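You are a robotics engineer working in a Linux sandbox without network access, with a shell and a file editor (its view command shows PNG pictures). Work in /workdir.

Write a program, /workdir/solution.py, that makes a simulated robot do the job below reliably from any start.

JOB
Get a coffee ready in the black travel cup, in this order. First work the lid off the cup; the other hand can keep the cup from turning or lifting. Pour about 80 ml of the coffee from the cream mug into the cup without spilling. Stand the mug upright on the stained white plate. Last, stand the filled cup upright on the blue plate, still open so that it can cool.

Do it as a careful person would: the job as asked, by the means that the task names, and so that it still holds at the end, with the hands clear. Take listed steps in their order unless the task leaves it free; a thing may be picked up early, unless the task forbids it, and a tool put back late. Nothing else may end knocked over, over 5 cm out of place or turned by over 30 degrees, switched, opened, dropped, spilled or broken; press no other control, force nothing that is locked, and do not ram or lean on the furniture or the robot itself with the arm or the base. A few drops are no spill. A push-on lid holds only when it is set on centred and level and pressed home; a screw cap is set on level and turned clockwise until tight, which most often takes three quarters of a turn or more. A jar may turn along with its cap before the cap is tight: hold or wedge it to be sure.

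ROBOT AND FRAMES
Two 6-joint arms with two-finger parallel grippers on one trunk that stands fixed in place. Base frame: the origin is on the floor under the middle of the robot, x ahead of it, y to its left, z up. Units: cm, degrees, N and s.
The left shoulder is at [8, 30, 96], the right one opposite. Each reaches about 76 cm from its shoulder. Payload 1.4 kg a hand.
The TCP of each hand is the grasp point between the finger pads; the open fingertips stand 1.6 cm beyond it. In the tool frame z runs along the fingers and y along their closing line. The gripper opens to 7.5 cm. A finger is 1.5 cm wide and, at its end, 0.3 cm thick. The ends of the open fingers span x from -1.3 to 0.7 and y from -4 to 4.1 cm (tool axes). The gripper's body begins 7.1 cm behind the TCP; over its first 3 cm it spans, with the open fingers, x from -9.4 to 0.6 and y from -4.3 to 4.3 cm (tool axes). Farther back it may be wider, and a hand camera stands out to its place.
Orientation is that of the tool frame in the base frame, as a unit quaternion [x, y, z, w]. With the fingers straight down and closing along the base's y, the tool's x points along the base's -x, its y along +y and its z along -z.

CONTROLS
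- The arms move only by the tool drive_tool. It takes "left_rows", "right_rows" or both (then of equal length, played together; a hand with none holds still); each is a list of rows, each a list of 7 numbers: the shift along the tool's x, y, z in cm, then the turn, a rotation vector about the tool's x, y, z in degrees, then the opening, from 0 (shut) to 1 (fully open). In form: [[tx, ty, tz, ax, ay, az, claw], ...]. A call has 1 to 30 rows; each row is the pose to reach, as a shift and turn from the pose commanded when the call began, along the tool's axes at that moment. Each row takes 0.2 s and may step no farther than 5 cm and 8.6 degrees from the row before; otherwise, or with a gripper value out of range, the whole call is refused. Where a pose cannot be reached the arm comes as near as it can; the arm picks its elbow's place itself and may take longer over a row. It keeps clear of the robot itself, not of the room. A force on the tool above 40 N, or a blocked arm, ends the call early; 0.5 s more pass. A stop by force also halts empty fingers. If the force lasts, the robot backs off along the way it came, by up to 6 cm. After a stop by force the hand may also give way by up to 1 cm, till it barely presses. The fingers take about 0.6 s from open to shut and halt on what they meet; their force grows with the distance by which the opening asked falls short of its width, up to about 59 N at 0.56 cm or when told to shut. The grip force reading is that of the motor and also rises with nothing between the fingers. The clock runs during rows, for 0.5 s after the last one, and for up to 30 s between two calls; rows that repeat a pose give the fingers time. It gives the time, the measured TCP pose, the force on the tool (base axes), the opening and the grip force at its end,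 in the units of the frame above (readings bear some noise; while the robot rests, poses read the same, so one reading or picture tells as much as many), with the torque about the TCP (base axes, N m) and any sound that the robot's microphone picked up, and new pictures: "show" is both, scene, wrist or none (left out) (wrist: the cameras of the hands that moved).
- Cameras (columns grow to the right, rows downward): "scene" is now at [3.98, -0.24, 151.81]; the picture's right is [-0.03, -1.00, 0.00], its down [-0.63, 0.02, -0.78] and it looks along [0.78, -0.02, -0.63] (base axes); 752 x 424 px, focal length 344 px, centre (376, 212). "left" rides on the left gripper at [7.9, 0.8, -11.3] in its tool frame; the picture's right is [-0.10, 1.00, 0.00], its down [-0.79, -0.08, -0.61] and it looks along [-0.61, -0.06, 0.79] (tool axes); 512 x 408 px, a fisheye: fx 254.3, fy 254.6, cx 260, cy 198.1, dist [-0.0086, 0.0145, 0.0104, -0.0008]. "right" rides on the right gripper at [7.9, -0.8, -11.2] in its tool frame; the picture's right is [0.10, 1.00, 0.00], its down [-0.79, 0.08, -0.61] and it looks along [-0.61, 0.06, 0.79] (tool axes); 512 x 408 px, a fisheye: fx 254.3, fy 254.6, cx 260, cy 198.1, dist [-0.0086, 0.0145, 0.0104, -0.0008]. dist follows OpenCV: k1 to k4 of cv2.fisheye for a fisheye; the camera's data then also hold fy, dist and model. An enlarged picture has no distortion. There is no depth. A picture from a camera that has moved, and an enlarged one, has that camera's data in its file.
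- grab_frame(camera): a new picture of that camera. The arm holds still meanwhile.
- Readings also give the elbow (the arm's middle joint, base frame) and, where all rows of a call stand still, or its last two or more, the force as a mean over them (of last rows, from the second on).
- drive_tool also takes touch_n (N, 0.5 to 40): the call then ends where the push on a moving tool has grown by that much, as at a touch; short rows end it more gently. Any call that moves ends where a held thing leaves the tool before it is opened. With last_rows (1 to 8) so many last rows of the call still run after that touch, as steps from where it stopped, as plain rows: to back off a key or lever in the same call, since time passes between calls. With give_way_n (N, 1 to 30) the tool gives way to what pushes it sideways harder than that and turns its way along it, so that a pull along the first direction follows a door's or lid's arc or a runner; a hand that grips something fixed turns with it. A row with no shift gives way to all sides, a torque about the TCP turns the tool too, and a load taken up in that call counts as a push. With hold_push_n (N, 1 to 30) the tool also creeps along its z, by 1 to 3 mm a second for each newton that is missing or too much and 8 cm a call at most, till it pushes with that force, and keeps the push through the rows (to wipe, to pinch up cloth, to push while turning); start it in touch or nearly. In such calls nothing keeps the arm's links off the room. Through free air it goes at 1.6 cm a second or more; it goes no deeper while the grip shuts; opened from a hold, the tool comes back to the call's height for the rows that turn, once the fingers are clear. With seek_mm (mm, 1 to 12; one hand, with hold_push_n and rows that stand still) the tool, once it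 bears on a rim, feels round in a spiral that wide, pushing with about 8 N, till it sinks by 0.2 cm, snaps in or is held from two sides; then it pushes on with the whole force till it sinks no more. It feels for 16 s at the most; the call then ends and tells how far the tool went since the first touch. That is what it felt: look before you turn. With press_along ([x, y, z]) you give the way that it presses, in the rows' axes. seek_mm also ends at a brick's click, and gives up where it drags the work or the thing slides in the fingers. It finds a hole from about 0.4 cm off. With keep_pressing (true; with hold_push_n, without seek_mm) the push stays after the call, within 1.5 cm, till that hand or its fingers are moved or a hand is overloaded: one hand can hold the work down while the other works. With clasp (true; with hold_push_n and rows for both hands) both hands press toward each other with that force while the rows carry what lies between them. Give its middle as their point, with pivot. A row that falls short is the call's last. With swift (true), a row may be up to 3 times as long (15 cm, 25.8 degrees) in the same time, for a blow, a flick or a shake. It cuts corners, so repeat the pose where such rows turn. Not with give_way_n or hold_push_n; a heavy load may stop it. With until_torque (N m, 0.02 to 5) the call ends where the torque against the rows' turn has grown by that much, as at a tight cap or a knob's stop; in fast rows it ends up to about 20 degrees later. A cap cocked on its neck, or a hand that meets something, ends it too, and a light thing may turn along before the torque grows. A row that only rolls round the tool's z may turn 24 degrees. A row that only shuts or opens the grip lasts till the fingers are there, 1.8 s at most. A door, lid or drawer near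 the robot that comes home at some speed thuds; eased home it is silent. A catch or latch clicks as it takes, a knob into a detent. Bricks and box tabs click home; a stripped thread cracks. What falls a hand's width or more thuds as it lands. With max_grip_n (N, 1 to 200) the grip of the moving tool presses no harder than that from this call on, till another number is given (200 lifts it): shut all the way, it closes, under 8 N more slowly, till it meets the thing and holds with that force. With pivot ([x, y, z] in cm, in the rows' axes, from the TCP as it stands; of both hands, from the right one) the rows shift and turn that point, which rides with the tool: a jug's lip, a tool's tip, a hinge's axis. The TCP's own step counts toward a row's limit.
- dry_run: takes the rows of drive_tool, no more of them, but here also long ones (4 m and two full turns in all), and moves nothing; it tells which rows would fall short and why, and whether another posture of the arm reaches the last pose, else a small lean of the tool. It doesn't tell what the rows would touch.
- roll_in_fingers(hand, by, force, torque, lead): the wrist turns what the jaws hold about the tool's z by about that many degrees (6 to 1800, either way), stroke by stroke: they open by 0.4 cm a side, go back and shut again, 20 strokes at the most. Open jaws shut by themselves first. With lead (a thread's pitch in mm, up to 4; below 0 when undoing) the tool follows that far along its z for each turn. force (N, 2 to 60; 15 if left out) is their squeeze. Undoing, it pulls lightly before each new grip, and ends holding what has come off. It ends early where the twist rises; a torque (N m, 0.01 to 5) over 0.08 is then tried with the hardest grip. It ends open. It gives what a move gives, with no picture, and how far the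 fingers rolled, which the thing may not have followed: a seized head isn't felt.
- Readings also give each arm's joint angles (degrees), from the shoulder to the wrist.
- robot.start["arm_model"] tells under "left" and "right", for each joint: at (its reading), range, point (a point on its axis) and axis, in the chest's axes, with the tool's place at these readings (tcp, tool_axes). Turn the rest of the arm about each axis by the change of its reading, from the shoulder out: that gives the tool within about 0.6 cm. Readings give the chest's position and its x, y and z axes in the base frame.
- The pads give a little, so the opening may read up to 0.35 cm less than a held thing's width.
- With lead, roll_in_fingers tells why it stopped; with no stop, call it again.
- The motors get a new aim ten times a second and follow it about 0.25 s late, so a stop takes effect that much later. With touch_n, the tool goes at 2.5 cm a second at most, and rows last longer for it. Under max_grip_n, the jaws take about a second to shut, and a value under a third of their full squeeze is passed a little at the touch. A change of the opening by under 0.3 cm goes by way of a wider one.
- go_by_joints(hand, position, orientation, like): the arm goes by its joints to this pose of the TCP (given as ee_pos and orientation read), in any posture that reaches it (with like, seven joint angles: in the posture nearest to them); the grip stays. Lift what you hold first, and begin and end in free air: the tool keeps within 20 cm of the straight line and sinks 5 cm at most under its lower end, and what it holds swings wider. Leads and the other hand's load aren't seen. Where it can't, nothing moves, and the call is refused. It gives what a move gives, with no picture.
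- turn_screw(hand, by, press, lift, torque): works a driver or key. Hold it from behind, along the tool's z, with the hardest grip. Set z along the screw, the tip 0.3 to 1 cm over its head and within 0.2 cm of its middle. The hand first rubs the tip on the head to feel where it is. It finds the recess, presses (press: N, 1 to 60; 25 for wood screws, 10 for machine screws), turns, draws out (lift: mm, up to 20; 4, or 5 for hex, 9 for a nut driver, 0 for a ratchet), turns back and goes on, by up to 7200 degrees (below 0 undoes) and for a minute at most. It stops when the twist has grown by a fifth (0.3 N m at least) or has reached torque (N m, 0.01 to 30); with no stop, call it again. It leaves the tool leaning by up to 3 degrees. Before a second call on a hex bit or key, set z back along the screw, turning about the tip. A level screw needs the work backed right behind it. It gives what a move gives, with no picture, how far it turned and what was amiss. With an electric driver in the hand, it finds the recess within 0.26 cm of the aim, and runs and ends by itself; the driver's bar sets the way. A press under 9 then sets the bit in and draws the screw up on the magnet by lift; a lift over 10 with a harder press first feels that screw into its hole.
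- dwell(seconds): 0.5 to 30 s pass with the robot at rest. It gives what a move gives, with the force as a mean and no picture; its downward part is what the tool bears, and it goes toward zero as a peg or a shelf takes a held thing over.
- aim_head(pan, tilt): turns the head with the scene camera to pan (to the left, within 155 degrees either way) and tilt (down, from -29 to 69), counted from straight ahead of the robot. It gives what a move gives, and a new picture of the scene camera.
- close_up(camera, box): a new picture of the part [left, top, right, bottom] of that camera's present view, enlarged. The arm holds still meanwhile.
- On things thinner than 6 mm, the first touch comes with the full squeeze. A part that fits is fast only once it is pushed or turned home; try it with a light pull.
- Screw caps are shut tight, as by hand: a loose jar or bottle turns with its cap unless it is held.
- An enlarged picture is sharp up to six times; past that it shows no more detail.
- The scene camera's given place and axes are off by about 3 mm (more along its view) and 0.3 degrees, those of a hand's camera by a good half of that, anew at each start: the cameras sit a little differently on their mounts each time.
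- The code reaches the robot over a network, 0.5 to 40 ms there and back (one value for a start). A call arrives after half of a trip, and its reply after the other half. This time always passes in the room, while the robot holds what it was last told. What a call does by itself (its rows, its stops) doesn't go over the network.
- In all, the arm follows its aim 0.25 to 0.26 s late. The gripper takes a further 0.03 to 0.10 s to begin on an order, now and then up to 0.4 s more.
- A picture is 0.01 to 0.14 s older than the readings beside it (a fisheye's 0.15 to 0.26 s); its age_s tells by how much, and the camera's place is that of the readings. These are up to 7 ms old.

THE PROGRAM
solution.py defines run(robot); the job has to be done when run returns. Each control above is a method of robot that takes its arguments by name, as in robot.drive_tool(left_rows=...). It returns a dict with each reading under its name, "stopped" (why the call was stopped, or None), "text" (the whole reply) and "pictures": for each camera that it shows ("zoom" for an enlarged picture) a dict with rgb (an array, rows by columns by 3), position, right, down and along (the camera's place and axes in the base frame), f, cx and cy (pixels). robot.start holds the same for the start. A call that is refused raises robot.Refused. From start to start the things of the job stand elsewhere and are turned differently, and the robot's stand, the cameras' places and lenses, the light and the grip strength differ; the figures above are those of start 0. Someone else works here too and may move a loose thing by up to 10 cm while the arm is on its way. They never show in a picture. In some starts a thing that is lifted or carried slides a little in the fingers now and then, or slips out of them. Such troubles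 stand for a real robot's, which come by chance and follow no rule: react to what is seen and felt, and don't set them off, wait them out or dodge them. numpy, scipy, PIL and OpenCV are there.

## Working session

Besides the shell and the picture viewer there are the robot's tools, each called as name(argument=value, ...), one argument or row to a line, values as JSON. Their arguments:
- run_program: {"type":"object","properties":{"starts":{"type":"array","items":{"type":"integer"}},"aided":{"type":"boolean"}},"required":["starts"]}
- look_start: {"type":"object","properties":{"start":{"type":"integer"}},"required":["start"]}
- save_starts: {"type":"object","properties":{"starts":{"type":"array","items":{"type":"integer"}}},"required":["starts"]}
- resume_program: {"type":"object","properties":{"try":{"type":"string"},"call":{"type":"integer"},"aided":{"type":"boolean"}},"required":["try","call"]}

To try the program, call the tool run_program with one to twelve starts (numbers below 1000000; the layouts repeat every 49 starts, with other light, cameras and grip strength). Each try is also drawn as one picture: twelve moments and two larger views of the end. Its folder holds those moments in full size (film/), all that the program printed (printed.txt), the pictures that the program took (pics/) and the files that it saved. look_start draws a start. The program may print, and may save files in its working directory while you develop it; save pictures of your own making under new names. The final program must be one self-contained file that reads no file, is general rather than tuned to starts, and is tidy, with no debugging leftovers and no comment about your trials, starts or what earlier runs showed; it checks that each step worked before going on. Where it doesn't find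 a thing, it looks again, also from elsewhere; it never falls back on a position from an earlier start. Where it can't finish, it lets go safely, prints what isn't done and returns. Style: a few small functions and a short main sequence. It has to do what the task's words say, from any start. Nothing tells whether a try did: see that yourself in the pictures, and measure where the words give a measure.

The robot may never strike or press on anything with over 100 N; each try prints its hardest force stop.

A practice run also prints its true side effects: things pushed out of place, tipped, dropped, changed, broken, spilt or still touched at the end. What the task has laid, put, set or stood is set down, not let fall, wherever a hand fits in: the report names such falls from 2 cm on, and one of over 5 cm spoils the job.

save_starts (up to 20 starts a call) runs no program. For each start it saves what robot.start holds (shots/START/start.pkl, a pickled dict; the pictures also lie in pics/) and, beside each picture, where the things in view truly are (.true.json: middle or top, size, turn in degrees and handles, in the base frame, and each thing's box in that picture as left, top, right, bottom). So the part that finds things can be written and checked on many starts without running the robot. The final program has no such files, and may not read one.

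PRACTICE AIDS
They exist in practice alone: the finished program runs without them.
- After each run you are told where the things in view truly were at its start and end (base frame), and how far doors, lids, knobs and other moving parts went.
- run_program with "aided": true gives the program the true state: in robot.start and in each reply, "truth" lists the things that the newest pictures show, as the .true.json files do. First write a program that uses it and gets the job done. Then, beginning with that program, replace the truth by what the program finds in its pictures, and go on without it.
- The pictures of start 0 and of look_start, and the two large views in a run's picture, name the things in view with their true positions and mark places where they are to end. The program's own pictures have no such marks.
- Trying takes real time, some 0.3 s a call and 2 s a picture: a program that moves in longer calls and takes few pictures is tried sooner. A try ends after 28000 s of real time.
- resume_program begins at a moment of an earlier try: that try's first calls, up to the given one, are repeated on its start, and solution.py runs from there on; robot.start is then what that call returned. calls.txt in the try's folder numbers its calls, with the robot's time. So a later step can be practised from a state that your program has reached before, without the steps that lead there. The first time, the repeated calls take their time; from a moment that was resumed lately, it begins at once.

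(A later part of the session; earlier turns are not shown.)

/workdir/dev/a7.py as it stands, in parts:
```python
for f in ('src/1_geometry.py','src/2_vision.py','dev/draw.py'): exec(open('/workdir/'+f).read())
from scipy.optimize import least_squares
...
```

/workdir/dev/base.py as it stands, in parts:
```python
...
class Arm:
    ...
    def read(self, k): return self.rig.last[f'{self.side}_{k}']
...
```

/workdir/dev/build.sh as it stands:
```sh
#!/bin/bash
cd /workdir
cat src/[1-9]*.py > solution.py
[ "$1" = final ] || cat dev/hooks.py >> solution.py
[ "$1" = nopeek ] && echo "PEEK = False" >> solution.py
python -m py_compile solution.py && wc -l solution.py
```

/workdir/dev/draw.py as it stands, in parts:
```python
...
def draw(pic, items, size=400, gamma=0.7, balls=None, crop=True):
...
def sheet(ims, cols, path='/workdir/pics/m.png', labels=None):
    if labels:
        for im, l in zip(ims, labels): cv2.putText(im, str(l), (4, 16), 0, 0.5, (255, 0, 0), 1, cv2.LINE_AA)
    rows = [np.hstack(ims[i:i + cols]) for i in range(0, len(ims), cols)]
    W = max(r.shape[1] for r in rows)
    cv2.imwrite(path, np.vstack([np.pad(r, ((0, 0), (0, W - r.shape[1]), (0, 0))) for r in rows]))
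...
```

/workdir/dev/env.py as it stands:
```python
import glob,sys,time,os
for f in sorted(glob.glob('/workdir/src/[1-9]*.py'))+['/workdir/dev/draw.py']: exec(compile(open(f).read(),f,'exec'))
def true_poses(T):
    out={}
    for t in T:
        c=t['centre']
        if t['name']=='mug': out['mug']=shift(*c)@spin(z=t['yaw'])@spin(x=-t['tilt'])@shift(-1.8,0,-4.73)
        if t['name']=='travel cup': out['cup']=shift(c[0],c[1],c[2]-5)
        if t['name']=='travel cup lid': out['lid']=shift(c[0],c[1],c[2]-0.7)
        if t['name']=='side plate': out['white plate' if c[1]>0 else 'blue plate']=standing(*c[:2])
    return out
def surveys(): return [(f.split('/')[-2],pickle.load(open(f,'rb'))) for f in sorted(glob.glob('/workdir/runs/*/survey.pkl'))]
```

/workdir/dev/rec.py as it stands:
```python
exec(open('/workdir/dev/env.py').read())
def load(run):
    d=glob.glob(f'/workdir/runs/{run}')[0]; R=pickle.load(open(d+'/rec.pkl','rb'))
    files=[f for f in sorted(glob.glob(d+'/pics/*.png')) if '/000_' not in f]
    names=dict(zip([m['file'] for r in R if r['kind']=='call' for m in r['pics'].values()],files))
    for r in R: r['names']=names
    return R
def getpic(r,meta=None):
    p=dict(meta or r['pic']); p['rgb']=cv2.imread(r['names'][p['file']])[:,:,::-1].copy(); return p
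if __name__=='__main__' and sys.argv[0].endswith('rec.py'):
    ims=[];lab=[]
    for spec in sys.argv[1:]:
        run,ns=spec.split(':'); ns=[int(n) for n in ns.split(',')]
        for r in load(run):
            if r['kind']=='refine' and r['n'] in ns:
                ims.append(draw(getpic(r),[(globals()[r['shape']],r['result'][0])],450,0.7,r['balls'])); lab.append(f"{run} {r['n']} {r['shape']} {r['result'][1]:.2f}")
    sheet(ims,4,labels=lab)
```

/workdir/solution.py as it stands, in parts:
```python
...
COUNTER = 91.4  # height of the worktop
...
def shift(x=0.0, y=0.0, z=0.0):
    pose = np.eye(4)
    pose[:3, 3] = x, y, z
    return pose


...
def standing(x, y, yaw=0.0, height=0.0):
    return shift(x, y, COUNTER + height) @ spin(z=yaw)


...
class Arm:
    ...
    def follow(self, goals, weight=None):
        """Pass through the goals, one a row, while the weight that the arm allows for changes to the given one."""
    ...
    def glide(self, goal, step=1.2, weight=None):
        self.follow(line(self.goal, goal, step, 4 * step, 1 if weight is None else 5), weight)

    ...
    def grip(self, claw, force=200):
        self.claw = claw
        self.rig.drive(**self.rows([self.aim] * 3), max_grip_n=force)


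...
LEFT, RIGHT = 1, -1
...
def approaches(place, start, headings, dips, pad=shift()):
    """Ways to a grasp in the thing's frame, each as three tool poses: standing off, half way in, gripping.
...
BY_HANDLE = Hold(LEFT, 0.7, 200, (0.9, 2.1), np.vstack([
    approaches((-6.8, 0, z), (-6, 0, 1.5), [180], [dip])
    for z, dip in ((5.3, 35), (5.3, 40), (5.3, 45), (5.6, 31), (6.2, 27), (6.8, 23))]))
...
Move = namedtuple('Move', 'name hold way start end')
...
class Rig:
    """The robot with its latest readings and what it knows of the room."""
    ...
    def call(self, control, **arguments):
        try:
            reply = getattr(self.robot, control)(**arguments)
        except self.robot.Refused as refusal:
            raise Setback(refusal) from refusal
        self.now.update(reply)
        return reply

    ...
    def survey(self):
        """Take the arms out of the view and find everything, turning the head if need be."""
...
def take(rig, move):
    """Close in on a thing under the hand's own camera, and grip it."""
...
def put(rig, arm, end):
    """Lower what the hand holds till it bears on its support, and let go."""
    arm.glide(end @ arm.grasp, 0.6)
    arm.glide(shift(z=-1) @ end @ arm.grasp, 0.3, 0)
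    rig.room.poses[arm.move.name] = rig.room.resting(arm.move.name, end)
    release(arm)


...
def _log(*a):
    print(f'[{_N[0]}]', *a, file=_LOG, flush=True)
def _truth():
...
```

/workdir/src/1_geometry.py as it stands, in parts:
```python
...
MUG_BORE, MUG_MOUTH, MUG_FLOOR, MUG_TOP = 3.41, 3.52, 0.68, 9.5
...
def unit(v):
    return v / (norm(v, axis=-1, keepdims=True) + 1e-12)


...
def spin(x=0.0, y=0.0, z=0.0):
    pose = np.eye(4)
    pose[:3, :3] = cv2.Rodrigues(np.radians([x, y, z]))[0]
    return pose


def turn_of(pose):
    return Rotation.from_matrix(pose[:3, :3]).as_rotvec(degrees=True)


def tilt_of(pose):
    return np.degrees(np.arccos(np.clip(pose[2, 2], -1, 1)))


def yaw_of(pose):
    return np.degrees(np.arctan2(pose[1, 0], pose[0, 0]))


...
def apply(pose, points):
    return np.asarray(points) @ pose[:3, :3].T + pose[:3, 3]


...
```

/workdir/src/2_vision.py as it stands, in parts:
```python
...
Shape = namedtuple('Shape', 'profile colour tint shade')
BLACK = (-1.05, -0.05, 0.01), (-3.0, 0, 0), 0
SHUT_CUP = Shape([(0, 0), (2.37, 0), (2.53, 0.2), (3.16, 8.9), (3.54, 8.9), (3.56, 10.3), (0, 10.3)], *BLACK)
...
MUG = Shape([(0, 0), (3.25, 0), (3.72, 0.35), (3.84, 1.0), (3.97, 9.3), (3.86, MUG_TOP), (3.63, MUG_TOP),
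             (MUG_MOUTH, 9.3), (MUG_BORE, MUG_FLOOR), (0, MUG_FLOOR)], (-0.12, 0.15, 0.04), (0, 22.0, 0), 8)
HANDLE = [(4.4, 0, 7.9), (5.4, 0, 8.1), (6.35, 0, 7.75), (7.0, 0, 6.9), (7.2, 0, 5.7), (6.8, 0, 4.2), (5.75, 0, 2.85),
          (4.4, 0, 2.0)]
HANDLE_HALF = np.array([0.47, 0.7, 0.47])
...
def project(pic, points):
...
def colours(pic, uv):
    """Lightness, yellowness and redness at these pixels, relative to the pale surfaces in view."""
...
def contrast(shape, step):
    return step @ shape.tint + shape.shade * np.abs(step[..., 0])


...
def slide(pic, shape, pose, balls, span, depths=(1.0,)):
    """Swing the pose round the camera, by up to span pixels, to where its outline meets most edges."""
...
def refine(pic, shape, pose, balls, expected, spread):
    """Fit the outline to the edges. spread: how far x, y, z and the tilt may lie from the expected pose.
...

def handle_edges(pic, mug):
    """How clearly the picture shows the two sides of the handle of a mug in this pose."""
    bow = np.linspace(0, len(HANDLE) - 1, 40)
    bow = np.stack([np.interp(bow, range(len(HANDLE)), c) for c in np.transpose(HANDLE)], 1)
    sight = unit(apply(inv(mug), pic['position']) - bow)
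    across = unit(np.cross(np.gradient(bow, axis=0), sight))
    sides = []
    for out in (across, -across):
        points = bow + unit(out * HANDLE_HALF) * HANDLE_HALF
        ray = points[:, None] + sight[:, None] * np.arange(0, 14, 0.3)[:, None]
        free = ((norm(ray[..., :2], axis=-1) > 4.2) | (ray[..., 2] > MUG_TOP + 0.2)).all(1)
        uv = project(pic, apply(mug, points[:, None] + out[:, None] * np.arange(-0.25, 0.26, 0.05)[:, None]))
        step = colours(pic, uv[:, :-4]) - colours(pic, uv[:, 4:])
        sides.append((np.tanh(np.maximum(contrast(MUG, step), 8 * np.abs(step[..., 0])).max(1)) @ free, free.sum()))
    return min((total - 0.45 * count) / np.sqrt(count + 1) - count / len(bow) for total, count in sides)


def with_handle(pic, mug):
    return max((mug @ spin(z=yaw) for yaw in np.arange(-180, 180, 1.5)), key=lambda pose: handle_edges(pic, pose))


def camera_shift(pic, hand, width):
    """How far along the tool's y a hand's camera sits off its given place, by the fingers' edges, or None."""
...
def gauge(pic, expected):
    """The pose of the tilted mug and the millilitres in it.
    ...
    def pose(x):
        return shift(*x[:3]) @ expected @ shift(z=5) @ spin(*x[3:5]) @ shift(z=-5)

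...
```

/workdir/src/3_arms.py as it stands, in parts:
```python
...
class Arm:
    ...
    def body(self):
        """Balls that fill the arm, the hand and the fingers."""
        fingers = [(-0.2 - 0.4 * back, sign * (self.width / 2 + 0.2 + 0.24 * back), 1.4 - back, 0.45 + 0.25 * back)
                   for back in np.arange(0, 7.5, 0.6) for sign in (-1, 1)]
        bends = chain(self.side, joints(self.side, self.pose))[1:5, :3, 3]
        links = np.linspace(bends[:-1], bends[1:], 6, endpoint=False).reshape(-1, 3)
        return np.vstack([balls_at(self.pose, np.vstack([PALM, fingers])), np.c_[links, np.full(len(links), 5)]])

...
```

run_program(
  starts=[16,8,14,65],
  aided=true,
)

```text
start 16: the program ran to its end; ended at 134 s after 107 calls; force stops 0; side effects: used mug tipped; spilled 119 ml or g; something was spilt; picture: runs/018_start16/film.png
truly, at the start (base frame, cm): travel cup middle [52.7, -15.4, 96.4], turned 31.0 degrees; mug middle [46.7, 3.4, 96.1], turned 174.0 degrees; side plate middle [46.2, 30.9, 92.4], turned 162.0 degrees; side plate middle [57.2, -34.4, 92.4], turned 11.0 degrees; travel cup lid middle [52.7, -15.4, 101.0], turned 31.0 degrees; coffee drawer middle [57.6, -43.5, 75.9], slid to 0.0 (shut 0.0, open 38.0)
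truly, at the end (base frame, cm): travel cup middle [52.8, -19.3, 96.4], turned 18.0 degrees; mug middle [52.6, -11.7, 94.5], turned -80.0 degrees; side plate middle [46.2, 30.9, 92.4], turned 162.0 degrees; side plate middle [57.2, -34.4, 92.4], turned 11.0 degrees; travel cup lid middle [52.8, -19.3, 101.0], turned 18.0 degrees; utensil drawer middle [57.6, 21.5, 75.9], slid to 0.0 (shut 0.0, open 38.0); cereal bowl middle [79.0, 19.0, 94.8], turned -90.0 degrees; coffee pod middle [66.5, 30.5, 93.6], turned -90.0 degrees; sponge middle [88.0, 6.0, 93.0]; coffee pod middle [74.0, 30.5, 93.6], turned -50.0 degrees
truly, parts that move: coffee drawer slides from 0 (shut) to 380 (open) mm: 0 at the start, 0 to 0 on the way, 0 at the end; utensil drawer slides from 0 (shut) to 380 (open) mm: 0 at the start, 0 to 0 on the way, 0 at the end
n_path>.Setback: stopped in row 2 (left hand): the held thing left the tool; the commanded pose is now the measured one

start 8: the program ran to its end; ended at 164 s after 121 calls; force stops 0; side effects: used mug tipped; spilled 119 ml or g; used plate is still touched; something was spilt; picture: runs/018_start8/film.png
truly, at the start (base frame, cm): travel cup middle [61.1, 3.0, 96.4], turned 14.0 degrees; mug middle [44.1, 9.8, 96.1], turned 165.0 degrees; side plate middle [49.7, 32.5, 92.4], turned 101.0 degrees; side plate middle [51.0, -31.3, 92.4], turned -111.0 degrees; utensil drawer middle [57.6, 31.5, 75.9], slid to 0.0 (shut 0.0, open 38.0); coffee drawer middle [57.6, -33.5, 75.9], slid to 0.0 (shut 0.0, open 38.0); coffee pod middle [66.5, 40.5, 93.6], turned -90.0 degrees; travel cup lid middle [61.1, 3.0, 101.0], turned 14.0 degrees; coffee pod middle [74.0, 40.5, 93.6], turned -50.0 degrees
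truly, at the end (base frame, cm): travel cup middle [62.5, 3.0, 96.4], turned 6.0 degrees; mug middle [53.5, 6.9, 97.0], turned 96.0 degrees; side plate middle [50.5, 29.9, 92.4], turned 100.0 degrees; side plate middle [51.0, -31.3, 92.4], turned -111.0 degrees; travel cup lid middle [62.5, 3.0, 101.0], turned 6.0 degrees; utensil drawer middle [57.6, 31.5, 75.9], slid to 0.0 (shut 0.0, open 38.0); cereal bowl middle [79.0, 29.0, 94.8], turned -90.0 degrees; coffee pod middle [74.0, 40.5, 93.6], turned -50.0 degrees; sponge middle [88.0, 16.0, 93.0]; food can middle [73.0, 49.0, 96.8], turned -90.0 degrees; can lid middle [73.0, 49.0, 102.4], turned -90.0 degrees; teaspoon middle [93.0, 5.0, 92.1], turned -20.0 degrees
truly, parts that move: utensil drawer slides from 0 (shut) to 380 (open) mm: 0 at the start, 0 to 0 on the way, 0 at the end; coffee drawer slides from 0 (shut) to 380 (open) mm: 0 at the start, 0 to 0 on the way, 0 at the end
se Setback(f'the {name} is not where the hand expects it')
<run_path>.Setback: the mug is not where the hand expects it

start 14: the program ran to its end; ended at 90 s after 66 calls; force stops 0; side effects: none; picture: runs/018_start14/film.png
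truly, at the start (base frame, cm): travel cup middle [60.1, -8.9, 96.4], turned 143.0 degrees; mug middle [73.3, 7.8, 96.1], turned 159.0 degrees; side plate middle [62.0, 30.9, 92.4], turned -65.0 degrees; side plate middle [65.2, -37.1, 92.4], turned 68.0 degrees; travel cup lid middle [60.1, -8.9, 101.0], turned 143.0 degrees; utensil drawer middle [72.6, 26.5, 75.9], slid to 0.0 (shut 0.0, open 38.0); coffee drawer middle [72.6, -38.5, 75.9], slid to 0.0 (shut 0.0, open 38.0); coffee pod middle [81.5, 35.5, 93.6], turned -90.0 degrees
truly, at the end (base frame, cm): travel cup middle [60.1, -8.9, 96.4], turned 143.0 degrees; mug middle [73.5, 7.2, 96.1], turned 159.0 degrees; side plate middle [62.0, 30.9, 92.4], turned -65.0 degrees; side plate middle [65.2, -37.1, 92.4], turned 68.0 degrees; travel cup lid middle [60.1, -8.9, 101.0], turned 143.0 degrees; utensil drawer middle [72.6, 26.5, 75.9], slid to 0.0 (shut 0.0, open 38.0); coffee pod middle [81.5, 35.5, 93.6], turned -90.0 degrees; cereal bowl middle [94.0, 24.0, 94.8], turned -90.0 degrees; coffee pod middle [89.0, 35.5, 93.6], turned -50.0 degrees; sponge middle [103.0, 11.0, 93.0]; can lid middle [88.0, 44.0, 102.4], turned -90.0 degrees; food can middle [88.0, 44.0, 96.8], turned -90.0 degrees
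truly, parts that move: utensil drawer slides from 0 (shut) to 380 (open) mm: 0 at the start, 0 to 0 on the way, 0 at the end; coffee drawer slides from 0 (shut) to 380 (open) mm: 0 at the start, 0 to 0 on the way, 0 at the end
se Setback(f'the {name} is not where the hand expects it')
<run_path>.Setback: the mug is not where the hand expects it

start 65: the program ran to its end; ended at 111 s after 83 calls; force stops 0; side effects: used mug tipped; spilled 119 ml or g; something was spilt; picture: runs/018_start65/film.png
truly, at the start (base frame, cm): travel cup middle [52.7, -15.4, 96.4], turned 31.0 degrees; mug middle [46.7, 3.4, 96.1], turned 174.0 degrees; side plate middle [46.2, 30.9, 92.4], turned 162.0 degrees; side plate middle [57.2, -34.4, 92.4], turned 11.0 degrees; travel cup lid middle [52.7, -15.4, 101.0], turned 31.0 degrees; coffee drawer middle [57.6, -43.5, 75.9], slid to 0.0 (shut 0.0, open 38.0)
truly, at the end (base frame, cm): travel cup middle [52.7, -15.4, 96.4], turned 31.0 degrees; mug middle [48.6, -4.1, 96.9], turned -77.0 degrees; side plate middle [46.2, 30.9, 92.4], turned 162.0 degrees; side plate middle [57.2, -34.4, 92.4], turned 11.0 degrees; travel cup lid middle [52.7, -15.4, 101.0], turned 31.0 degrees; utensil drawer middle [57.6, 21.5, 75.9], slid to 0.0 (shut 0.0, open 38.0); coffee pod middle [66.5, 30.5, 93.6], turned -90.0 degrees; cereal bowl middle [79.0, 19.0, 94.8], turned -90.0 degrees
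truly, parts that move: coffee drawer slides from 0 (shut) to 380 (open) mm: 0 at the start, 0 to 0 on the way, 0 at the end; utensil drawer slides from 0 (shut) to 380 (open) mm: 0 at the start, 0 to 0 on the way, 0 at the end
n_path>.Setback: stopped in row 2 (left hand): the held thing left the tool; the commanded pose is now the measured one
```

```bash
cd /workdir; for d in runs/018_*; do echo $d; grep -E 'RESULT|SETBACK|alarm|note|END' $d/log.txt | cut -c1-210; done
```

```text
runs/018_start14
[28] RESULT (6.2, 5.0, 35) w 1.38 1.38 F 58.8 tcp [7.12 0.04 3.63] [-0. -1. -0.] after [7.11 0.03 3.69] [ 0. -1. -0.] 0.93 true [73.6  7.5 96.3] yaw 158.0 tilt 1 foot 4.8
[51] RESULT (5.8, 4.6, 35) w 1.4 1.4 F 59.0 tcp [7.59 0.14 3.47] [ 0. -1. -0.] after [5.43 0.52 3.13] [-1. -2.  0.] 0.74 true [73.4  7.4 95.2] yaw 159.0 tilt 0 foot 3.7
[66] SETBACK in sight the mug is not where the hand expects it shares [0.84, 0.2]
[66] END real 149 sim 90.0
runs/018_start16
[25] RESULT (6.2, 5.0, 35) w 1.26 1.39 F 59.9 tcp [ 6.25 -0.01  5.15] [-0.  1. -0.] after [5.13 0.31 7.06] [2. 0. 0.] 0.47 true [48.4  2.6 92.6] yaw 177.0 tilt 15 foot -0.3
[45] RESULT (5.8, 4.6, 35) w 1.26 1.27 F 59.8 tcp [5.99 0.02 4.61] [-0.  0. -0.] after [ 5.99 -0.02  4.69] [ 0. -3. -0.] 1.0 true [50.2  1.3 94.7] yaw -179.0 tilt 4 foot 2.8
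[68] RESULT (5.8, 5.6, 35) w 1.28 1.36 F 59.9 tcp [6.14 0.08 5.55] [-0. -1. -0.] after [5.91 0.3  6.98] [-3. -8.  0.] 0.8 true [50.4  0.6 93.6] yaw -175.0 tilt 13 foot 0.8
[88] RESULT (5.8, 3.6, 35) w 1.4 1.39 F 59.8 tcp [5.71 0.05 3.39] [ 1. -1.  0.] after [5.99 0.05 3.52] [ 0. -8.  0.] 0.89 true [52.3 -0.4 94.6] yaw -172.0 tilt 13 foot 1.9
[107] note ['stopped in row 2 (left hand): the held thing left the tool; the commanded pose is now the measured one']
[107] END real 300 sim 133.5
runs/018_start65
[24] RESULT (6.2, 5.0, 35) w 1.24 1.24 F 59.5 tcp [ 6.51 -0.35  5.22] [ 2.  1. -0.] after [ 6.41 -0.37  4.84] [ 2. -1. -0.] 1.0 true [49.   1.9 95.4] yaw 174.0 tilt 3 foot 3.8
[43] RESULT (5.8, 4.6, 35) w 1.22 1.22 F 59.7 tcp [ 6.39 -0.02  4.29] [ 0. -2.  0.] after [ 6.17 -0.02  4.5 ] [ 0. -1. -0.] 0.96 true [49.7  1.4 95.3] yaw 176.0 tilt 1 foot 3.7
[62] SETBACK in sight the mug is not where the hand expects it shares [0.91, 0.33]
[62] RESULT (5.8, 5.6, 35) w 1.26 1.36 F 59.7 tcp [6.53 0.02 6.  ] [-0.  1.  0.] after [-3.2 -9.  -3.4] [0. 0. 0.] 0.33 true [49.   0.7 93.5] yaw -180.0 tilt 33 foot -0.4
[83] note ['stopped in row 2 (left hand): the held thing left the tool; the commanded pose is now the measured one']
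[83] END real 241 sim 110.5
runs/018_start8
[24] RESULT (6.2, 5.0, 35) w 1.26 1.26 F 59.8 tcp [ 7.32 -0.21  5.63] [-0. -1.  0.] after [ 6.37 -0.05  5.11] [ 0. -1. -0.] 0.91 true [46.4  8.8 96. ] yaw 165.0 tilt 0 foot 4.5
[45] RESULT (5.8, 4.6, 35) w 1.23 1.23 F 59.9 tcp [ 5.66 -0.14  4.79] [2. 1. 0.] after [ 6.11 -0.24  4.5 ] [ 1. -2. -0.] 0.86 true [46.8  8.2 96. ] yaw 163.0 tilt 2 foot 4.4
[66] RESULT (5.8, 5.6, 35) w 1.28 1.28 F 60.3 tcp [ 6.62 -0.14  6.14] [1. 2. 0.] after [ 5.85 -0.06  5.8 ] [ 1. -5. -0.] 0.85 true [47.4  8.  95.2] yaw 163.0 tilt 11 foot 2.7
[85] RESULT (5.8, 3.6, 35) w 1.25 1.25 F 60.4 tcp [5.7  0.12 3.76] [-0. -2. -0.] after [5.74 0.05 3.94] [-1.  1. -0.] 0.88 true [48.   7.1 96. ] yaw 171.0 tilt 0 foot 4.5
[104] SETBACK in sight the mug is not where the hand expects it shares [0.66, 0.35]
[104] RESULT (5.7, 4.6, 45) w 1.33 1.38 F 60.0 tcp [ 6.03 -0.03  3.87] [-0. -2. -0.] after [-3.3 -9.  -4.4] [0. 0. 0.] 0.35 true [48.9  6.7 93.6] yaw 171.0 tilt 54 foot -0.6
[121] SETBACK in sight the mug is not where the hand expects it shares [0.64, 0.27]
[121] END real 409 sim 163.7
```

```bash
cd /workdir
cat > dev/x1.py <<'E'
def _run(robot):
    rig = Rig(robot)
    for arm in rig.arms.values():
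        arm.glide(shift(z=max(0, COUNTER + 10 - arm.goal[2, 3])) @ arm.goal, 2.5)
    rig.survey(); arm = rig.arms[LEFT]
    rig.confirm = lambda *a: None
    V = [(7.0, 3.6, 35), (7.0, 4.3, 35), (7.6, 4.3, 35), (6.5, 3.4, 38), (7.6, 3.5, 38), (7.7, 5.2, 35), (6.8, 3.7, 45), (7.3, 4.5, 45), (7.7, 5.3, 27), (7.9, 6.3, 23)]
    H = rig.room.poses['mug']
    for k, (r, z, dip) in enumerate(V):
        P = rig.room.poses['mug']
        take(rig, Move('mug', BY_HANDLE, P @ approaches((-r, 0, z), (-5.5, 0, 1.5), [180], [dip])[0], P, P))
        arm.fly = lambda q: None
        w = arm.width; off = (inv(P) @ (arm.pose - arm.goal))[:3, 3]
        arm.glide(shift(z=2.5) @ arm.goal, 0.7, 4.5); out = []
        for f in (200, 36, 24, 16):
            if f < 200: arm.grip(0, f)
            arm.follow([shift(z=1) @ arm.goal, arm.goal] * 2)
            rig.call('grab_frame', camera='left'); t = _truth()['mug']; out.append((round(rig.now['left_grasp_force']), t[2], round(t[3] - COUNTER, 1)))
            if t[2] > 8: break
        _log('RESULT', (r, z, dip), 'w', w, 'off', off.round(1), out)
        put(rig, arm, shift(*np.clip((H - P)[:2, 3], -1, 1)) @ P)
        rig.call('grab_frame', camera='left'); t = _truth()['mug']; rig.room.poses['mug'] = standing(*t[0][:2], t[1])
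PEEK = False
E
dev/build.sh; cat dev/x1.py >> solution.py
```

```text
1128 solution.py
```

run_program(
  starts=[16,8,65],
  aided=true,
)

```text
start 16: the program ran to its end; ended at 251 s after 227 calls; force stops 0; side effects: none; picture: runs/019_start16/film.png
truly, at the start (base frame, cm): travel cup middle [52.7, -15.4, 96.4], turned 31.0 degrees; mug middle [46.7, 3.4, 96.1], turned 174.0 degrees; side plate middle [46.2, 30.9, 92.4], turned 162.0 degrees; side plate middle [57.2, -34.4, 92.4], turned 11.0 degrees; travel cup lid middle [52.7, -15.4, 101.0], turned 31.0 degrees; coffee drawer middle [57.6, -43.5, 75.9], slid to 0.0 (shut 0.0, open 38.0)
truly, at the end (base frame, cm): travel cup middle [52.7, -15.4, 96.4], turned 31.0 degrees; mug middle [46.9, -1.8, 96.1], turned -167.0 degrees; side plate middle [46.2, 30.9, 92.4], turned 162.0 degrees; side plate middle [57.2, -34.4, 92.4], turned 11.0 degrees; travel cup lid middle [52.7, -15.4, 101.0], turned 31.0 degrees; utensil drawer middle [57.6, 21.5, 75.9], slid to 0.0 (shut 0.0, open 38.0)
truly, parts that move: coffee drawer slides from 0 (shut) to 380 (open) mm: 0 at the start, 0 to 0 on the way, 0 at the end; utensil drawer slides from 0 (shut) to 380 (open) mm: 0 at the start, 0 to 0 on the way, 0 at the end

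start 8: the program ran to its end; ended at 265 s after 230 calls; force stops 0; side effects: none; picture: runs/019_start8/film.png
truly, at the start (base frame, cm): travel cup middle [61.1, 3.0, 96.4], turned 14.0 degrees; mug middle [44.1, 9.8, 96.1], turned 165.0 degrees; side plate middle [49.7, 32.5, 92.4], turned 101.0 degrees; side plate middle [51.0, -31.3, 92.4], turned -111.0 degrees; utensil drawer middle [57.6, 31.5, 75.9], slid to 0.0 (shut 0.0, open 38.0); coffee drawer middle [57.6, -33.5, 75.9], slid to 0.0 (shut 0.0, open 38.0); coffee pod middle [66.5, 40.5, 93.6], turned -90.0 degrees; travel cup lid middle [61.1, 3.0, 101.0], turned 14.0 degrees; coffee pod middle [74.0, 40.5, 93.6], turned -50.0 degrees
truly, at the end (base frame, cm): travel cup middle [61.1, 3.0, 96.4], turned 14.0 degrees; mug middle [41.8, 9.9, 96.1], turned 151.0 degrees; side plate middle [49.7, 32.5, 92.4], turned 101.0 degrees; side plate middle [51.0, -31.3, 92.4], turned -111.0 degrees; travel cup lid middle [61.1, 3.0, 101.0], turned 14.0 degrees; utensil drawer middle [57.6, 31.5, 75.9], slid to 0.0 (shut 0.0, open 38.0); coffee pod middle [66.5, 40.5, 93.6], turned -90.0 degrees
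truly, parts that move: utensil drawer slides from 0 (shut) to 380 (open) mm: 0 at the start, 0 to 0 on the way, 0 at the end; coffee drawer slides from 0 (shut) to 380 (open) mm: 0 at the start, 0 to 0 on the way, 0 at the end

start 65: the program ran to its end; ended at 262 s after 243 calls; force stops 0; side effects: none; picture: runs/019_start65/film.png
truly, at the start (base frame, cm): travel cup middle [52.7, -15.4, 96.4], turned 31.0 degrees; mug middle [46.7, 3.4, 96.1], turned 174.0 degrees; side plate middle [46.2, 30.9, 92.4], turned 162.0 degrees; side plate middle [57.2, -34.4, 92.4], turned 11.0 degrees; travel cup lid middle [52.7, -15.4, 101.0], turned 31.0 degrees; coffee drawer middle [57.6, -43.5, 75.9], slid to 0.0 (shut 0.0, open 38.0)
truly, at the end (base frame, cm): travel cup middle [52.7, -15.4, 96.4], turned 31.0 degrees; mug middle [46.3, -1.9, 96.1], turned -165.0 degrees; side plate middle [46.2, 30.9, 92.4], turned 162.0 degrees; side plate middle [57.2, -34.4, 92.4], turned 11.0 degrees; travel cup lid middle [52.7, -15.4, 101.0], turned 31.0 degrees; utensil drawer middle [57.6, 21.5, 75.9], slid to 0.0 (shut 0.0, open 38.0)
truly, parts that move: coffee drawer slides from 0 (shut) to 380 (open) mm: 0 at the start, 0 to 0 on the way, 0 at the end; utensil drawer slides from 0 (shut) to 380 (open) mm: 0 at the start, 0 to 0 on the way, 0 at the end
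```

```bash
cd /workdir; grep -hE 'RESULT' runs/019_*/log.txt | cut -d' ' -f3- | sort -s -k1,3 | cut -c1-210;  grep -E 'SETBACK|alarm|note|END' runs/019_*/log.txt
```

```text
(6.5, 3.4, 38) w 1.4 off [-0.2  0.1  0. ] [(59, 1, 1.6), (36, 13, 0.2)]
(6.5, 3.4, 38) w 1.36 off [-0.   0.  -0.3] [(60, 1, 2.3), (36, 19, -0.2)]
(6.5, 3.4, 38) w 1.37 off [-0.3  0.   0.1] [(60, 0, 2.8), (36, 19, -0.1)]
(6.8, 3.7, 45) w 1.37 off [ 0.1 -0.1 -0.1] [(60, 0, 2.1), (36, 14, 0.1)]
(6.8, 3.7, 45) w 1.4 off [-0.1  0.1  0. ] [(60, 2, 2.5), (37, 19, -0.3)]
(6.8, 3.7, 45) w 1.4 off [ 0.   0.1 -0.1] [(60, 1, 2.8), (37, 19, -0.2)]
(7.0, 3.6, 35) w 1.38 off [-0.   0.1  0.1] [(60, 1, 2.5), (36, 2, 2.3), (24, 18, -0.3)]
(7.0, 3.6, 35) w 1.38 off [-0.1 -0.  -0.2] [(60, 3, -0.1), (37, 4, -0.1), (25, 4, -0.1), (18, 5, -0.1)]
(7.0, 3.6, 35) w 1.35 off [-0.1  0.1 -0. ] [(60, 0, 2.7), (37, 1, 2.5), (24, 19, -0.3)]
(7.0, 4.3, 35) w 1.39 off [-0.1  0.1  0.1] [(60, 18, -0.3)]
(7.0, 4.3, 35) w 1.39 off [ 0.  -0.1 -0. ] [(60, 0, 2.5), (36, 21, -0.4)]
(7.0, 4.3, 35) w 1.37 off [ 0.  -0.1 -0.1] [(60, 28, -0.4)]
(7.3, 4.5, 45) w 1.4 off [-0.  -0.  -0.1] [(60, 2, 2.2), (37, 8, 0.8), (24, 20, -0.4)]
(7.3, 4.5, 45) w 1.39 off [-0.1  0.1  0.1] [(60, 1, 2.3), (36, 1, 2.2), (25, 19, -0.4)]
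(7.3, 4.5, 45) w 1.35 off [-0.1  0.1 -0. ] [(61, 1, 2.3), (37, 5, 1.5), (24, 17, -0.3)]
(7.6, 3.5, 38) w 1.38 off [0.1 0.  0. ] [(60, 0, 2.8), (36, 8, 0.8), (28, 16, -0.2)]
(7.6, 3.5, 38) w 1.38 off [-0.   0.1  0. ] [(60, 0, 2.5), (36, 0, 2.3), (24, 18, -0.3)]
(7.6, 3.5, 38) w 1.4 off [-0.1 -0.  -0.2] [(59, 0, 2.9), (36, 3, 2.4), (25, 17, 0.0)]
(7.6, 4.3, 35) w 1.41 off [-0.  0. -0.] [(60, 1, 2.4), (37, 9, 0.8)]
(7.6, 4.3, 35) w 1.37 off [-0.1  0.   0.1] [(60, 4, -0.1), (37, 4, -0.1), (25, 4, -0.1), (19, 4, -0.1)]
(7.6, 4.3, 35) w 1.37 off [-0.2  0.1  0.2] [(60, 4, 2.2), (37, 4, 2.3), (25, 13, 0.7)]
(7.7, 5.2, 35) w 1.38 off [-0.1 -0.1 -0.4] [(60, 0, 1.9), (37, 12, 0.2)]
(7.7, 5.2, 35) w 1.37 off [ 0.  -0.  -0.3] [(60, 0, 2.3), (37, 7, 1.0), (24, 15, -0.2)]
(7.7, 5.2, 35) w 1.35 off [ 0.  0. -0.] [(60, 10, 1.1)]
(7.7, 5.3, 27) w 1.36 off [ 0.1  0.1 -0.1] [(60, 1, 2.1), (36, 1, 2.1), (24, 7, 1.1), (18, 16, -0.2)]
(7.7, 5.3, 27) w 1.37 off [-0.   0.1  0.1] [(60, 0, 2.0), (37, 2, 1.9), (24, 15, -0.2)]
(7.7, 5.3, 27) w 1.37 off [ 0.1 -0.  -0.1] [(60, 1, 3.0), (36, 0, 3.2), (25, 1, 3.0), (18, 31, -0.5)]
(7.9, 6.3, 23) w 1.38 off [0.  0.  0.1] [(60, 4, 1.5), (37, 16, -0.3)]
(7.9, 6.3, 23) w 1.36 off [0.  0.1 0.2] [(60, 1, 1.6), (36, 12, -0.2)]
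(7.9, 6.3, 23) w 1.37 off [-0.   0.1  0.1] [(60, 1, 3.4), (38, 11, 1.7)]
runs/019_start16/log.txt:[227] END real 538 sim 250.9
runs/019_start65/log.txt:[243] END real 565 sim 262.4
runs/019_start8/log.txt:[230] END real 568 sim 265.2
```

```bash
cd /workdir
cat > dev/h1.py <<'E'
exec(open('/workdir/dev/rec.py').read())
def mugs():
    D=[]
    for n,s in surveys():
        T=true_poses(s['truth'])['mug']; z=s['mug']
        D.append((n,z,refine(z,MUG,slide(z,MUG,T,NOB,24),NOB,T,(1,1,.5,.3))[0],yaw_of(T)))
    for d in sorted(glob.glob('/workdir/runs/*/rec.pkl')):
        run=d.split('/')[-2]; T=None; last=None
        for r in load(run):
            if r['kind']=='call' and r['truth']: T=true_poses(r['truth']).get('mug'); parked=all(abs(a['goal'][1,3])>40 and a['goal'][0,3]<35 for a in r['arms'].values())
            if r['kind']=='refine' and r['shape']=='MUG' and 'zoom' in r['pic']['file'] and T is not None and r['result'][1]>0.5 and parked:
                D.append((f"{run}:{r['n']}",getpic(r),r['result'][0],yaw_of(T)))
    return D
if sys.argv[0].endswith('h1.py'):
    ims=[];lab=[];E=[]
    for n,z,P,y in mugs():
        P=P@spin(z=y-yaw_of(P)); A=np.arange(-180,180,2); sc=np.array([handle_edges(z,P@spin(z=a)) for a in A])
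        good=sc[np.abs(A)<=8].max(); bad=sc[np.abs(A)>16].max(); E.append((A[sc.argmax()],good,bad))
        if good-bad<float(sys.argv[1]):
            print(n,round(y),'err',A[sc.argmax()],round(good,2),round(bad,2),A[np.abs(A)>16][sc[np.abs(A)>16].argmax()])
            ims.append(draw(z,[(MUG,P),apply(P@spin(z=A[np.abs(A)>16][sc[np.abs(A)>16].argmax()]),HANDLE)],330,1)); lab.append(n)
    E=np.array(E); print(len(E),'err',np.abs(E[:,0]).max(),'good min',E[:,1].min(),'bad max',E[:,2].max(),'margin',np.sort(E[:,1]-E[:,2])[:6])
    if ims: sheet(ims[:10],5,labels=lab)
E
timeout 550 python dev/h1.py 1.0
```

```text
014_start4 -5 err 2 0.76 -0.2 -134
015_start14 159 err 0 0.91 0.0 -162
015_start18 20 err 0 -0.13 -0.43 -154
016_start16:9 174 err 0 0.7 -0.26 18
016_start16:97 174 err 0 0.77 -0.08 -160
017_start14:11 159 err -2 0.88 0.0 -178
017_start16:9 174 err 0 0.68 -0.28 18
017_start8:94 165 err -152 0.72 1.51 -152
018_start14:11 159 err -2 0.84 0.0 -178
018_start16:9 174 err 0 0.69 -0.28 18
019_start16:9 174 err 0 0.69 -0.28 18
36 err 152.0 good min -0.13269751344918768 bad max 1.5127761928682995 margin [-0.8   0.3   0.84  0.86  0.88  0.91]
```

View /workdir/pics/m.png

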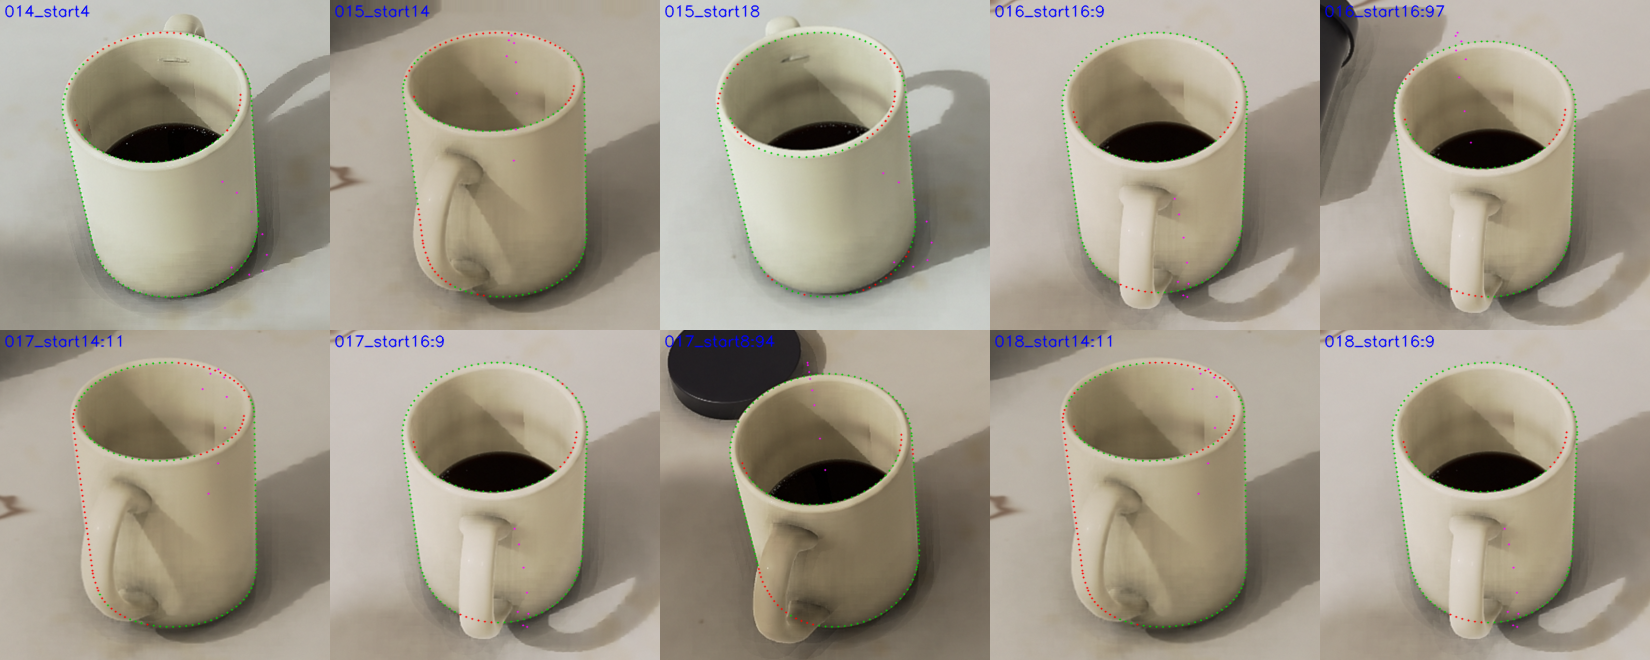

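```bash
cd /workdir && python - <<'E'
p='src/2_vision.py'; s=open(p).read()
old=s[s.index("def handle_edges"):s.index("def with_handle")]
new='''def handle_edges(pic, mug):
    """How clearly the picture shows the colour and the two sides of the handle of a mug in this pose."""
    bow = np.linspace(0, len(HANDLE) - 1, 40)
    bow = np.stack([np.interp(bow, range(len(HANDLE)), c) for c in np.transpose(HANDLE)], 1)
    sight = unit(apply(inv(mug), pic['position']) - bow)
    across = unit(np.cross(np.gradient(bow, axis=0), sight))
    cream = np.median(colours(pic, project(pic, apply(mug, np.linspace((0, 0, 0), (0, 0, 3), 20))))[:, 1])
    sides = []
    for out in (across, -across):
        points = bow + unit(out * HANDLE_HALF) * HANDLE_HALF
        ray = points[:, None] + sight[:, None] * np.arange(0, 14, 0.3)[:, None]
        free = ((norm(ray[..., :2], axis=-1) > 4.2) | (ray[..., 2] > MUG_TOP + 0.2)).all(1)
        uv = project(pic, apply(mug, points[:, None] + out[:, None] * np.arange(-0.25, 0.26, 0.05)[:, None]))
        seen = colours(pic, uv)
        step = seen[:, :-4] - seen[:, 4:]
        clear = np.tanh(np.maximum(contrast(MUG, step), 8 * np.abs(step[..., 0])).max(1))
        clear -= np.clip(2 - 3 * seen[:, 0, 1] / max(cream, 0.05), 0, 1.5)
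        sides.append((clear - 0.45) @ free / np.sqrt(free.sum() + 1) - free.mean())
    return min(sides)


'''
s=s.replace(old,new).replace("(-3.0, 0, 0), 0","(-3.0, 4.0, 0), 0")
open(p,'w').write(s)
E
timeout 250 python dev/h1.py 1.0
cat > dev/h2.py <<'E'
exec(open('/workdir/dev/rec.py').read())
rng=np.random.default_rng(0); S={}
for run in sys.argv[1:]:
    for r in load(run):
        if r['kind']=='refine' and 'zoom' in r['pic']['file'] and r['result'][1]>0.55:
            p=getpic(r); sh=globals()[r['shape']]; e=r['expected']; out=[r['result'][1]]
            for span,d in ((21,(1,)),(36,(1,)),(36,(0.985,1,1.015))):
                out.append(refine(p,sh,slide(p,sh,e,r['balls'],span,d),r['balls'],e,r['spread'])[1])
            S.setdefault(r['shape'],[]).append(out)
            if np.ptp(out)>0.08: print(run,r['n'],r['shape'],np.array(out))
for k,v in S.items(): print(k,np.min(v,0),np.mean(v,0))
E
timeout 300 python dev/h2.py 017_start14 017_start8 017_start16
```

```text
014_start0 62 err 124 -1.92 -1.67 124
014_start12 65 err -54 -0.78 0.0 -54
014_start7 -168 err 12 -1.89 -0.23 -172
015_start13 -138 err -22 -1.44 -0.91 -22
015_start14 159 err 12 -0.14 0.0 -156
015_start16 174 err 10 -3.14 -2.39 20
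015_start3 -129 err -4 -0.53 -0.73 -18
016_start16:9 174 err 10 -3.89 -2.01 18
016_start16:40 174 err 10 -3.6 -1.99 18
016_start16:97 174 err 10 -4.15 -2.14 18
017_start14:11 159 err 12 -0.28 0.0 -156
017_start16:9 174 err 10 -3.87 -2.05 18
017_start16:39 174 err 10 -3.59 -2.08 18
017_start16:94 174 err 10 -3.8 -2.17 18
017_start8:216 -159 err 2 0.3 0.0 -164
017_start8:247 -159 err 2 0.3 0.0 -164
018_start14:11 159 err 12 -0.28 0.0 -156
018_start16:9 174 err 10 -3.83 -2.05 18
018_start65:9 174 err 10 -3.47 -2.14 18
019_start16:9 174 err 10 -3.65 -1.88 20
019_start65:9 174 err 10 -3.56 -2.1 18
36 err 124.0 good min -4.15322863794556 bad max 0.0 margin [-2.02 -1.88 -1.82 -1.78 -1.77 -1.66]
017_start14 9 WHITE_PLATE [0.78 0.78 0.78 0.92]
017_start14 10 OPEN_CUP [0.56 0.56 0.56 0.36]
017_start8 159 MUG [0.75 0.75 0.92 0.92]
017_start8 221 MUG [0.84 0.84 0.84 0.69]
017_start8 247 MUG [0.84 0.84 0.84 0.7 ]
BLUE_PLATE [0.96 0.96 0.96 0.96] [0.99 0.99 0.99 0.99]
WHITE_PLATE [0.78 0.78 0.78 0.9 ] [0.93 0.93 0.93 0.94]
SHUT_CUP [0.64 0.64 0.64 0.64] [0.82 0.81 0.81 0.81]
OPEN_CUP [0.56 0.56 0.56 0.36] [0.78 0.79 0.79 0.77]
MUG [0.59 0.59 0.59 0.57] [0.84 0.84 0.85 0.84]
LID [0.84 0.84 0.84 0.84] [0.92 0.92 0.92 0.92]
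```

```bash
cd /workdir && cat > dev/g1.py <<'E'
exec(open('/workdir/dev/rec.py').read())
ims=[];lab=[]
ring=lambda r,z:[(r*np.cos(a),r*np.sin(a),z) for a in np.linspace(0,6.283,70)]
for run in sys.argv[1:]:
    for r in load(run):
        if r['kind']=='call' and r['truth']: T=true_poses(r['truth']).get('mug')
        if r['kind']=='gauge':
            p=getpic(r); M,v=gauge(p,r['expected'])
            print(run,r['n'],round(v,1),round(tilt_of(M),1),round(tilt_of(T)),(M-T)[:3,3])
            ims.append(draw(p,[apply(M,ring(MUG_MOUTH,9.4)),apply(M,ring(MUG_BORE,MUG_FLOOR))],450,0.6)); lab.append(f"{r['n']} {v:.0f}")
sheet(ims,4,labels=lab)
E
timeout 200 python dev/g1.py 017_start8
cat > dev/h3.py <<'E'
exec(open('/workdir/dev/rec.py').read())
PAD=shift(-0.3,0,0.7)
class A(Arm):
    def __init__(s,now,name,side): s.rig=s; s.now=now; s.name=name; s.side=side
res=[]
for run in sys.argv[1:]:
    for r in load(run):
        if r['kind']=='call' and 'left' in r['pics'] and r['arms']['left']['weight']>3 and r['now']['left_gripper_width']>1.3:
            a=A(r['now'],'left',1); load_=r['arms']['left']['load']; p=getpic(r,r['pics']['left']); t=[t for t in r['truth'] if t['name']=='mug'][0]; b=a.body(); fits=[]
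            for ang in (0,8,16,24,32):
                e=a.pose@PAD@spin(y=ang)@inv(PAD)@load_
                fits.append(refine(p,MUG,slide(p,MUG,e,b,9),b,e,(0.7,0.7,0.7,5)))
            P,q=max(fits,key=lambda f:f[1]); d=inv(load_)@inv(a.pose)@P
            res.append(f"{t['tilt']}:{-turn_of(d)[1]:.0f}({q:.2f},{norm(apply(inv(a.pose)@P@inv(load_),PAD[:3,3])-PAD[:3,3]):.1f})")
print(*res)
E
timeout 300 python dev/h3.py 019_start8 019_start16 017_start8
```

```text
017_start8 184 83.8 34.6 36 [-1.43 -0.13  0.15]
017_start8 187 118.3 51.8 53 [-0.78  0.18 -0.38]
017_start8 190 128.5 54.0 53 [-0.67  0.49  0.01]
017_start8 194 54.0 56.5 57 [-0.51  0.14 -0.26]
0:1(0.78,0.1) 1:18(0.78,1.9) 19:10(0.70,0.8) 28:26(0.71,0.6) 4:2(0.79,0.6) 4:2(0.78,0.6) 13:14(0.84,0.5) 0:0(0.80,0.2) 19:24(0.80,0.8) 0:0(0.75,0.3) 3:1(0.80,0.2) 17:16(0.78,0.5) 10:8(0.83,0.6) 1:8(0.84,1.0) 19:25(0.93,1.2) 1:2(0.86,0.3) 5:8(0.86,0.5) 17:18(0.85,0.4) 1:-1(0.84,0.4) 0:-1(0.89,0.4) 1:-0(0.86,0.4) 31:29(0.69,0.6) 1:4(1.00,0.3) 11:12(0.98,0.4) 1:3(0.99,0.2) 2:2(1.00,0.1) 18:16(0.98,0.3) 18:22(0.93,0.2) 1:0(0.96,0.2) 9:8(0.96,0.1) 1:2(0.97,0.1) 13:14(0.97,0.4) 0:1(0.96,0.5) 8:8(0.96,0.3) 16:15(0.92,0.2) 0:1(0.96,0.8) 12:9(0.93,0.6) 0:2(0.97,0.4) 14:15(0.96,0.6) 2:2(0.99,0.5) 8:9(0.94,0.6) 20:18(0.91,0.3) 1:0(0.98,0.5) 1:0(0.99,0.5) 7:6(0.97,0.4) 16:17(0.95,0.5) 4:2(0.95,0.2) 16:16(0.90,0.2) 11:8(0.93,0.6) 11:11(0.98,0.5) 4:16(0.87,0.3)
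```

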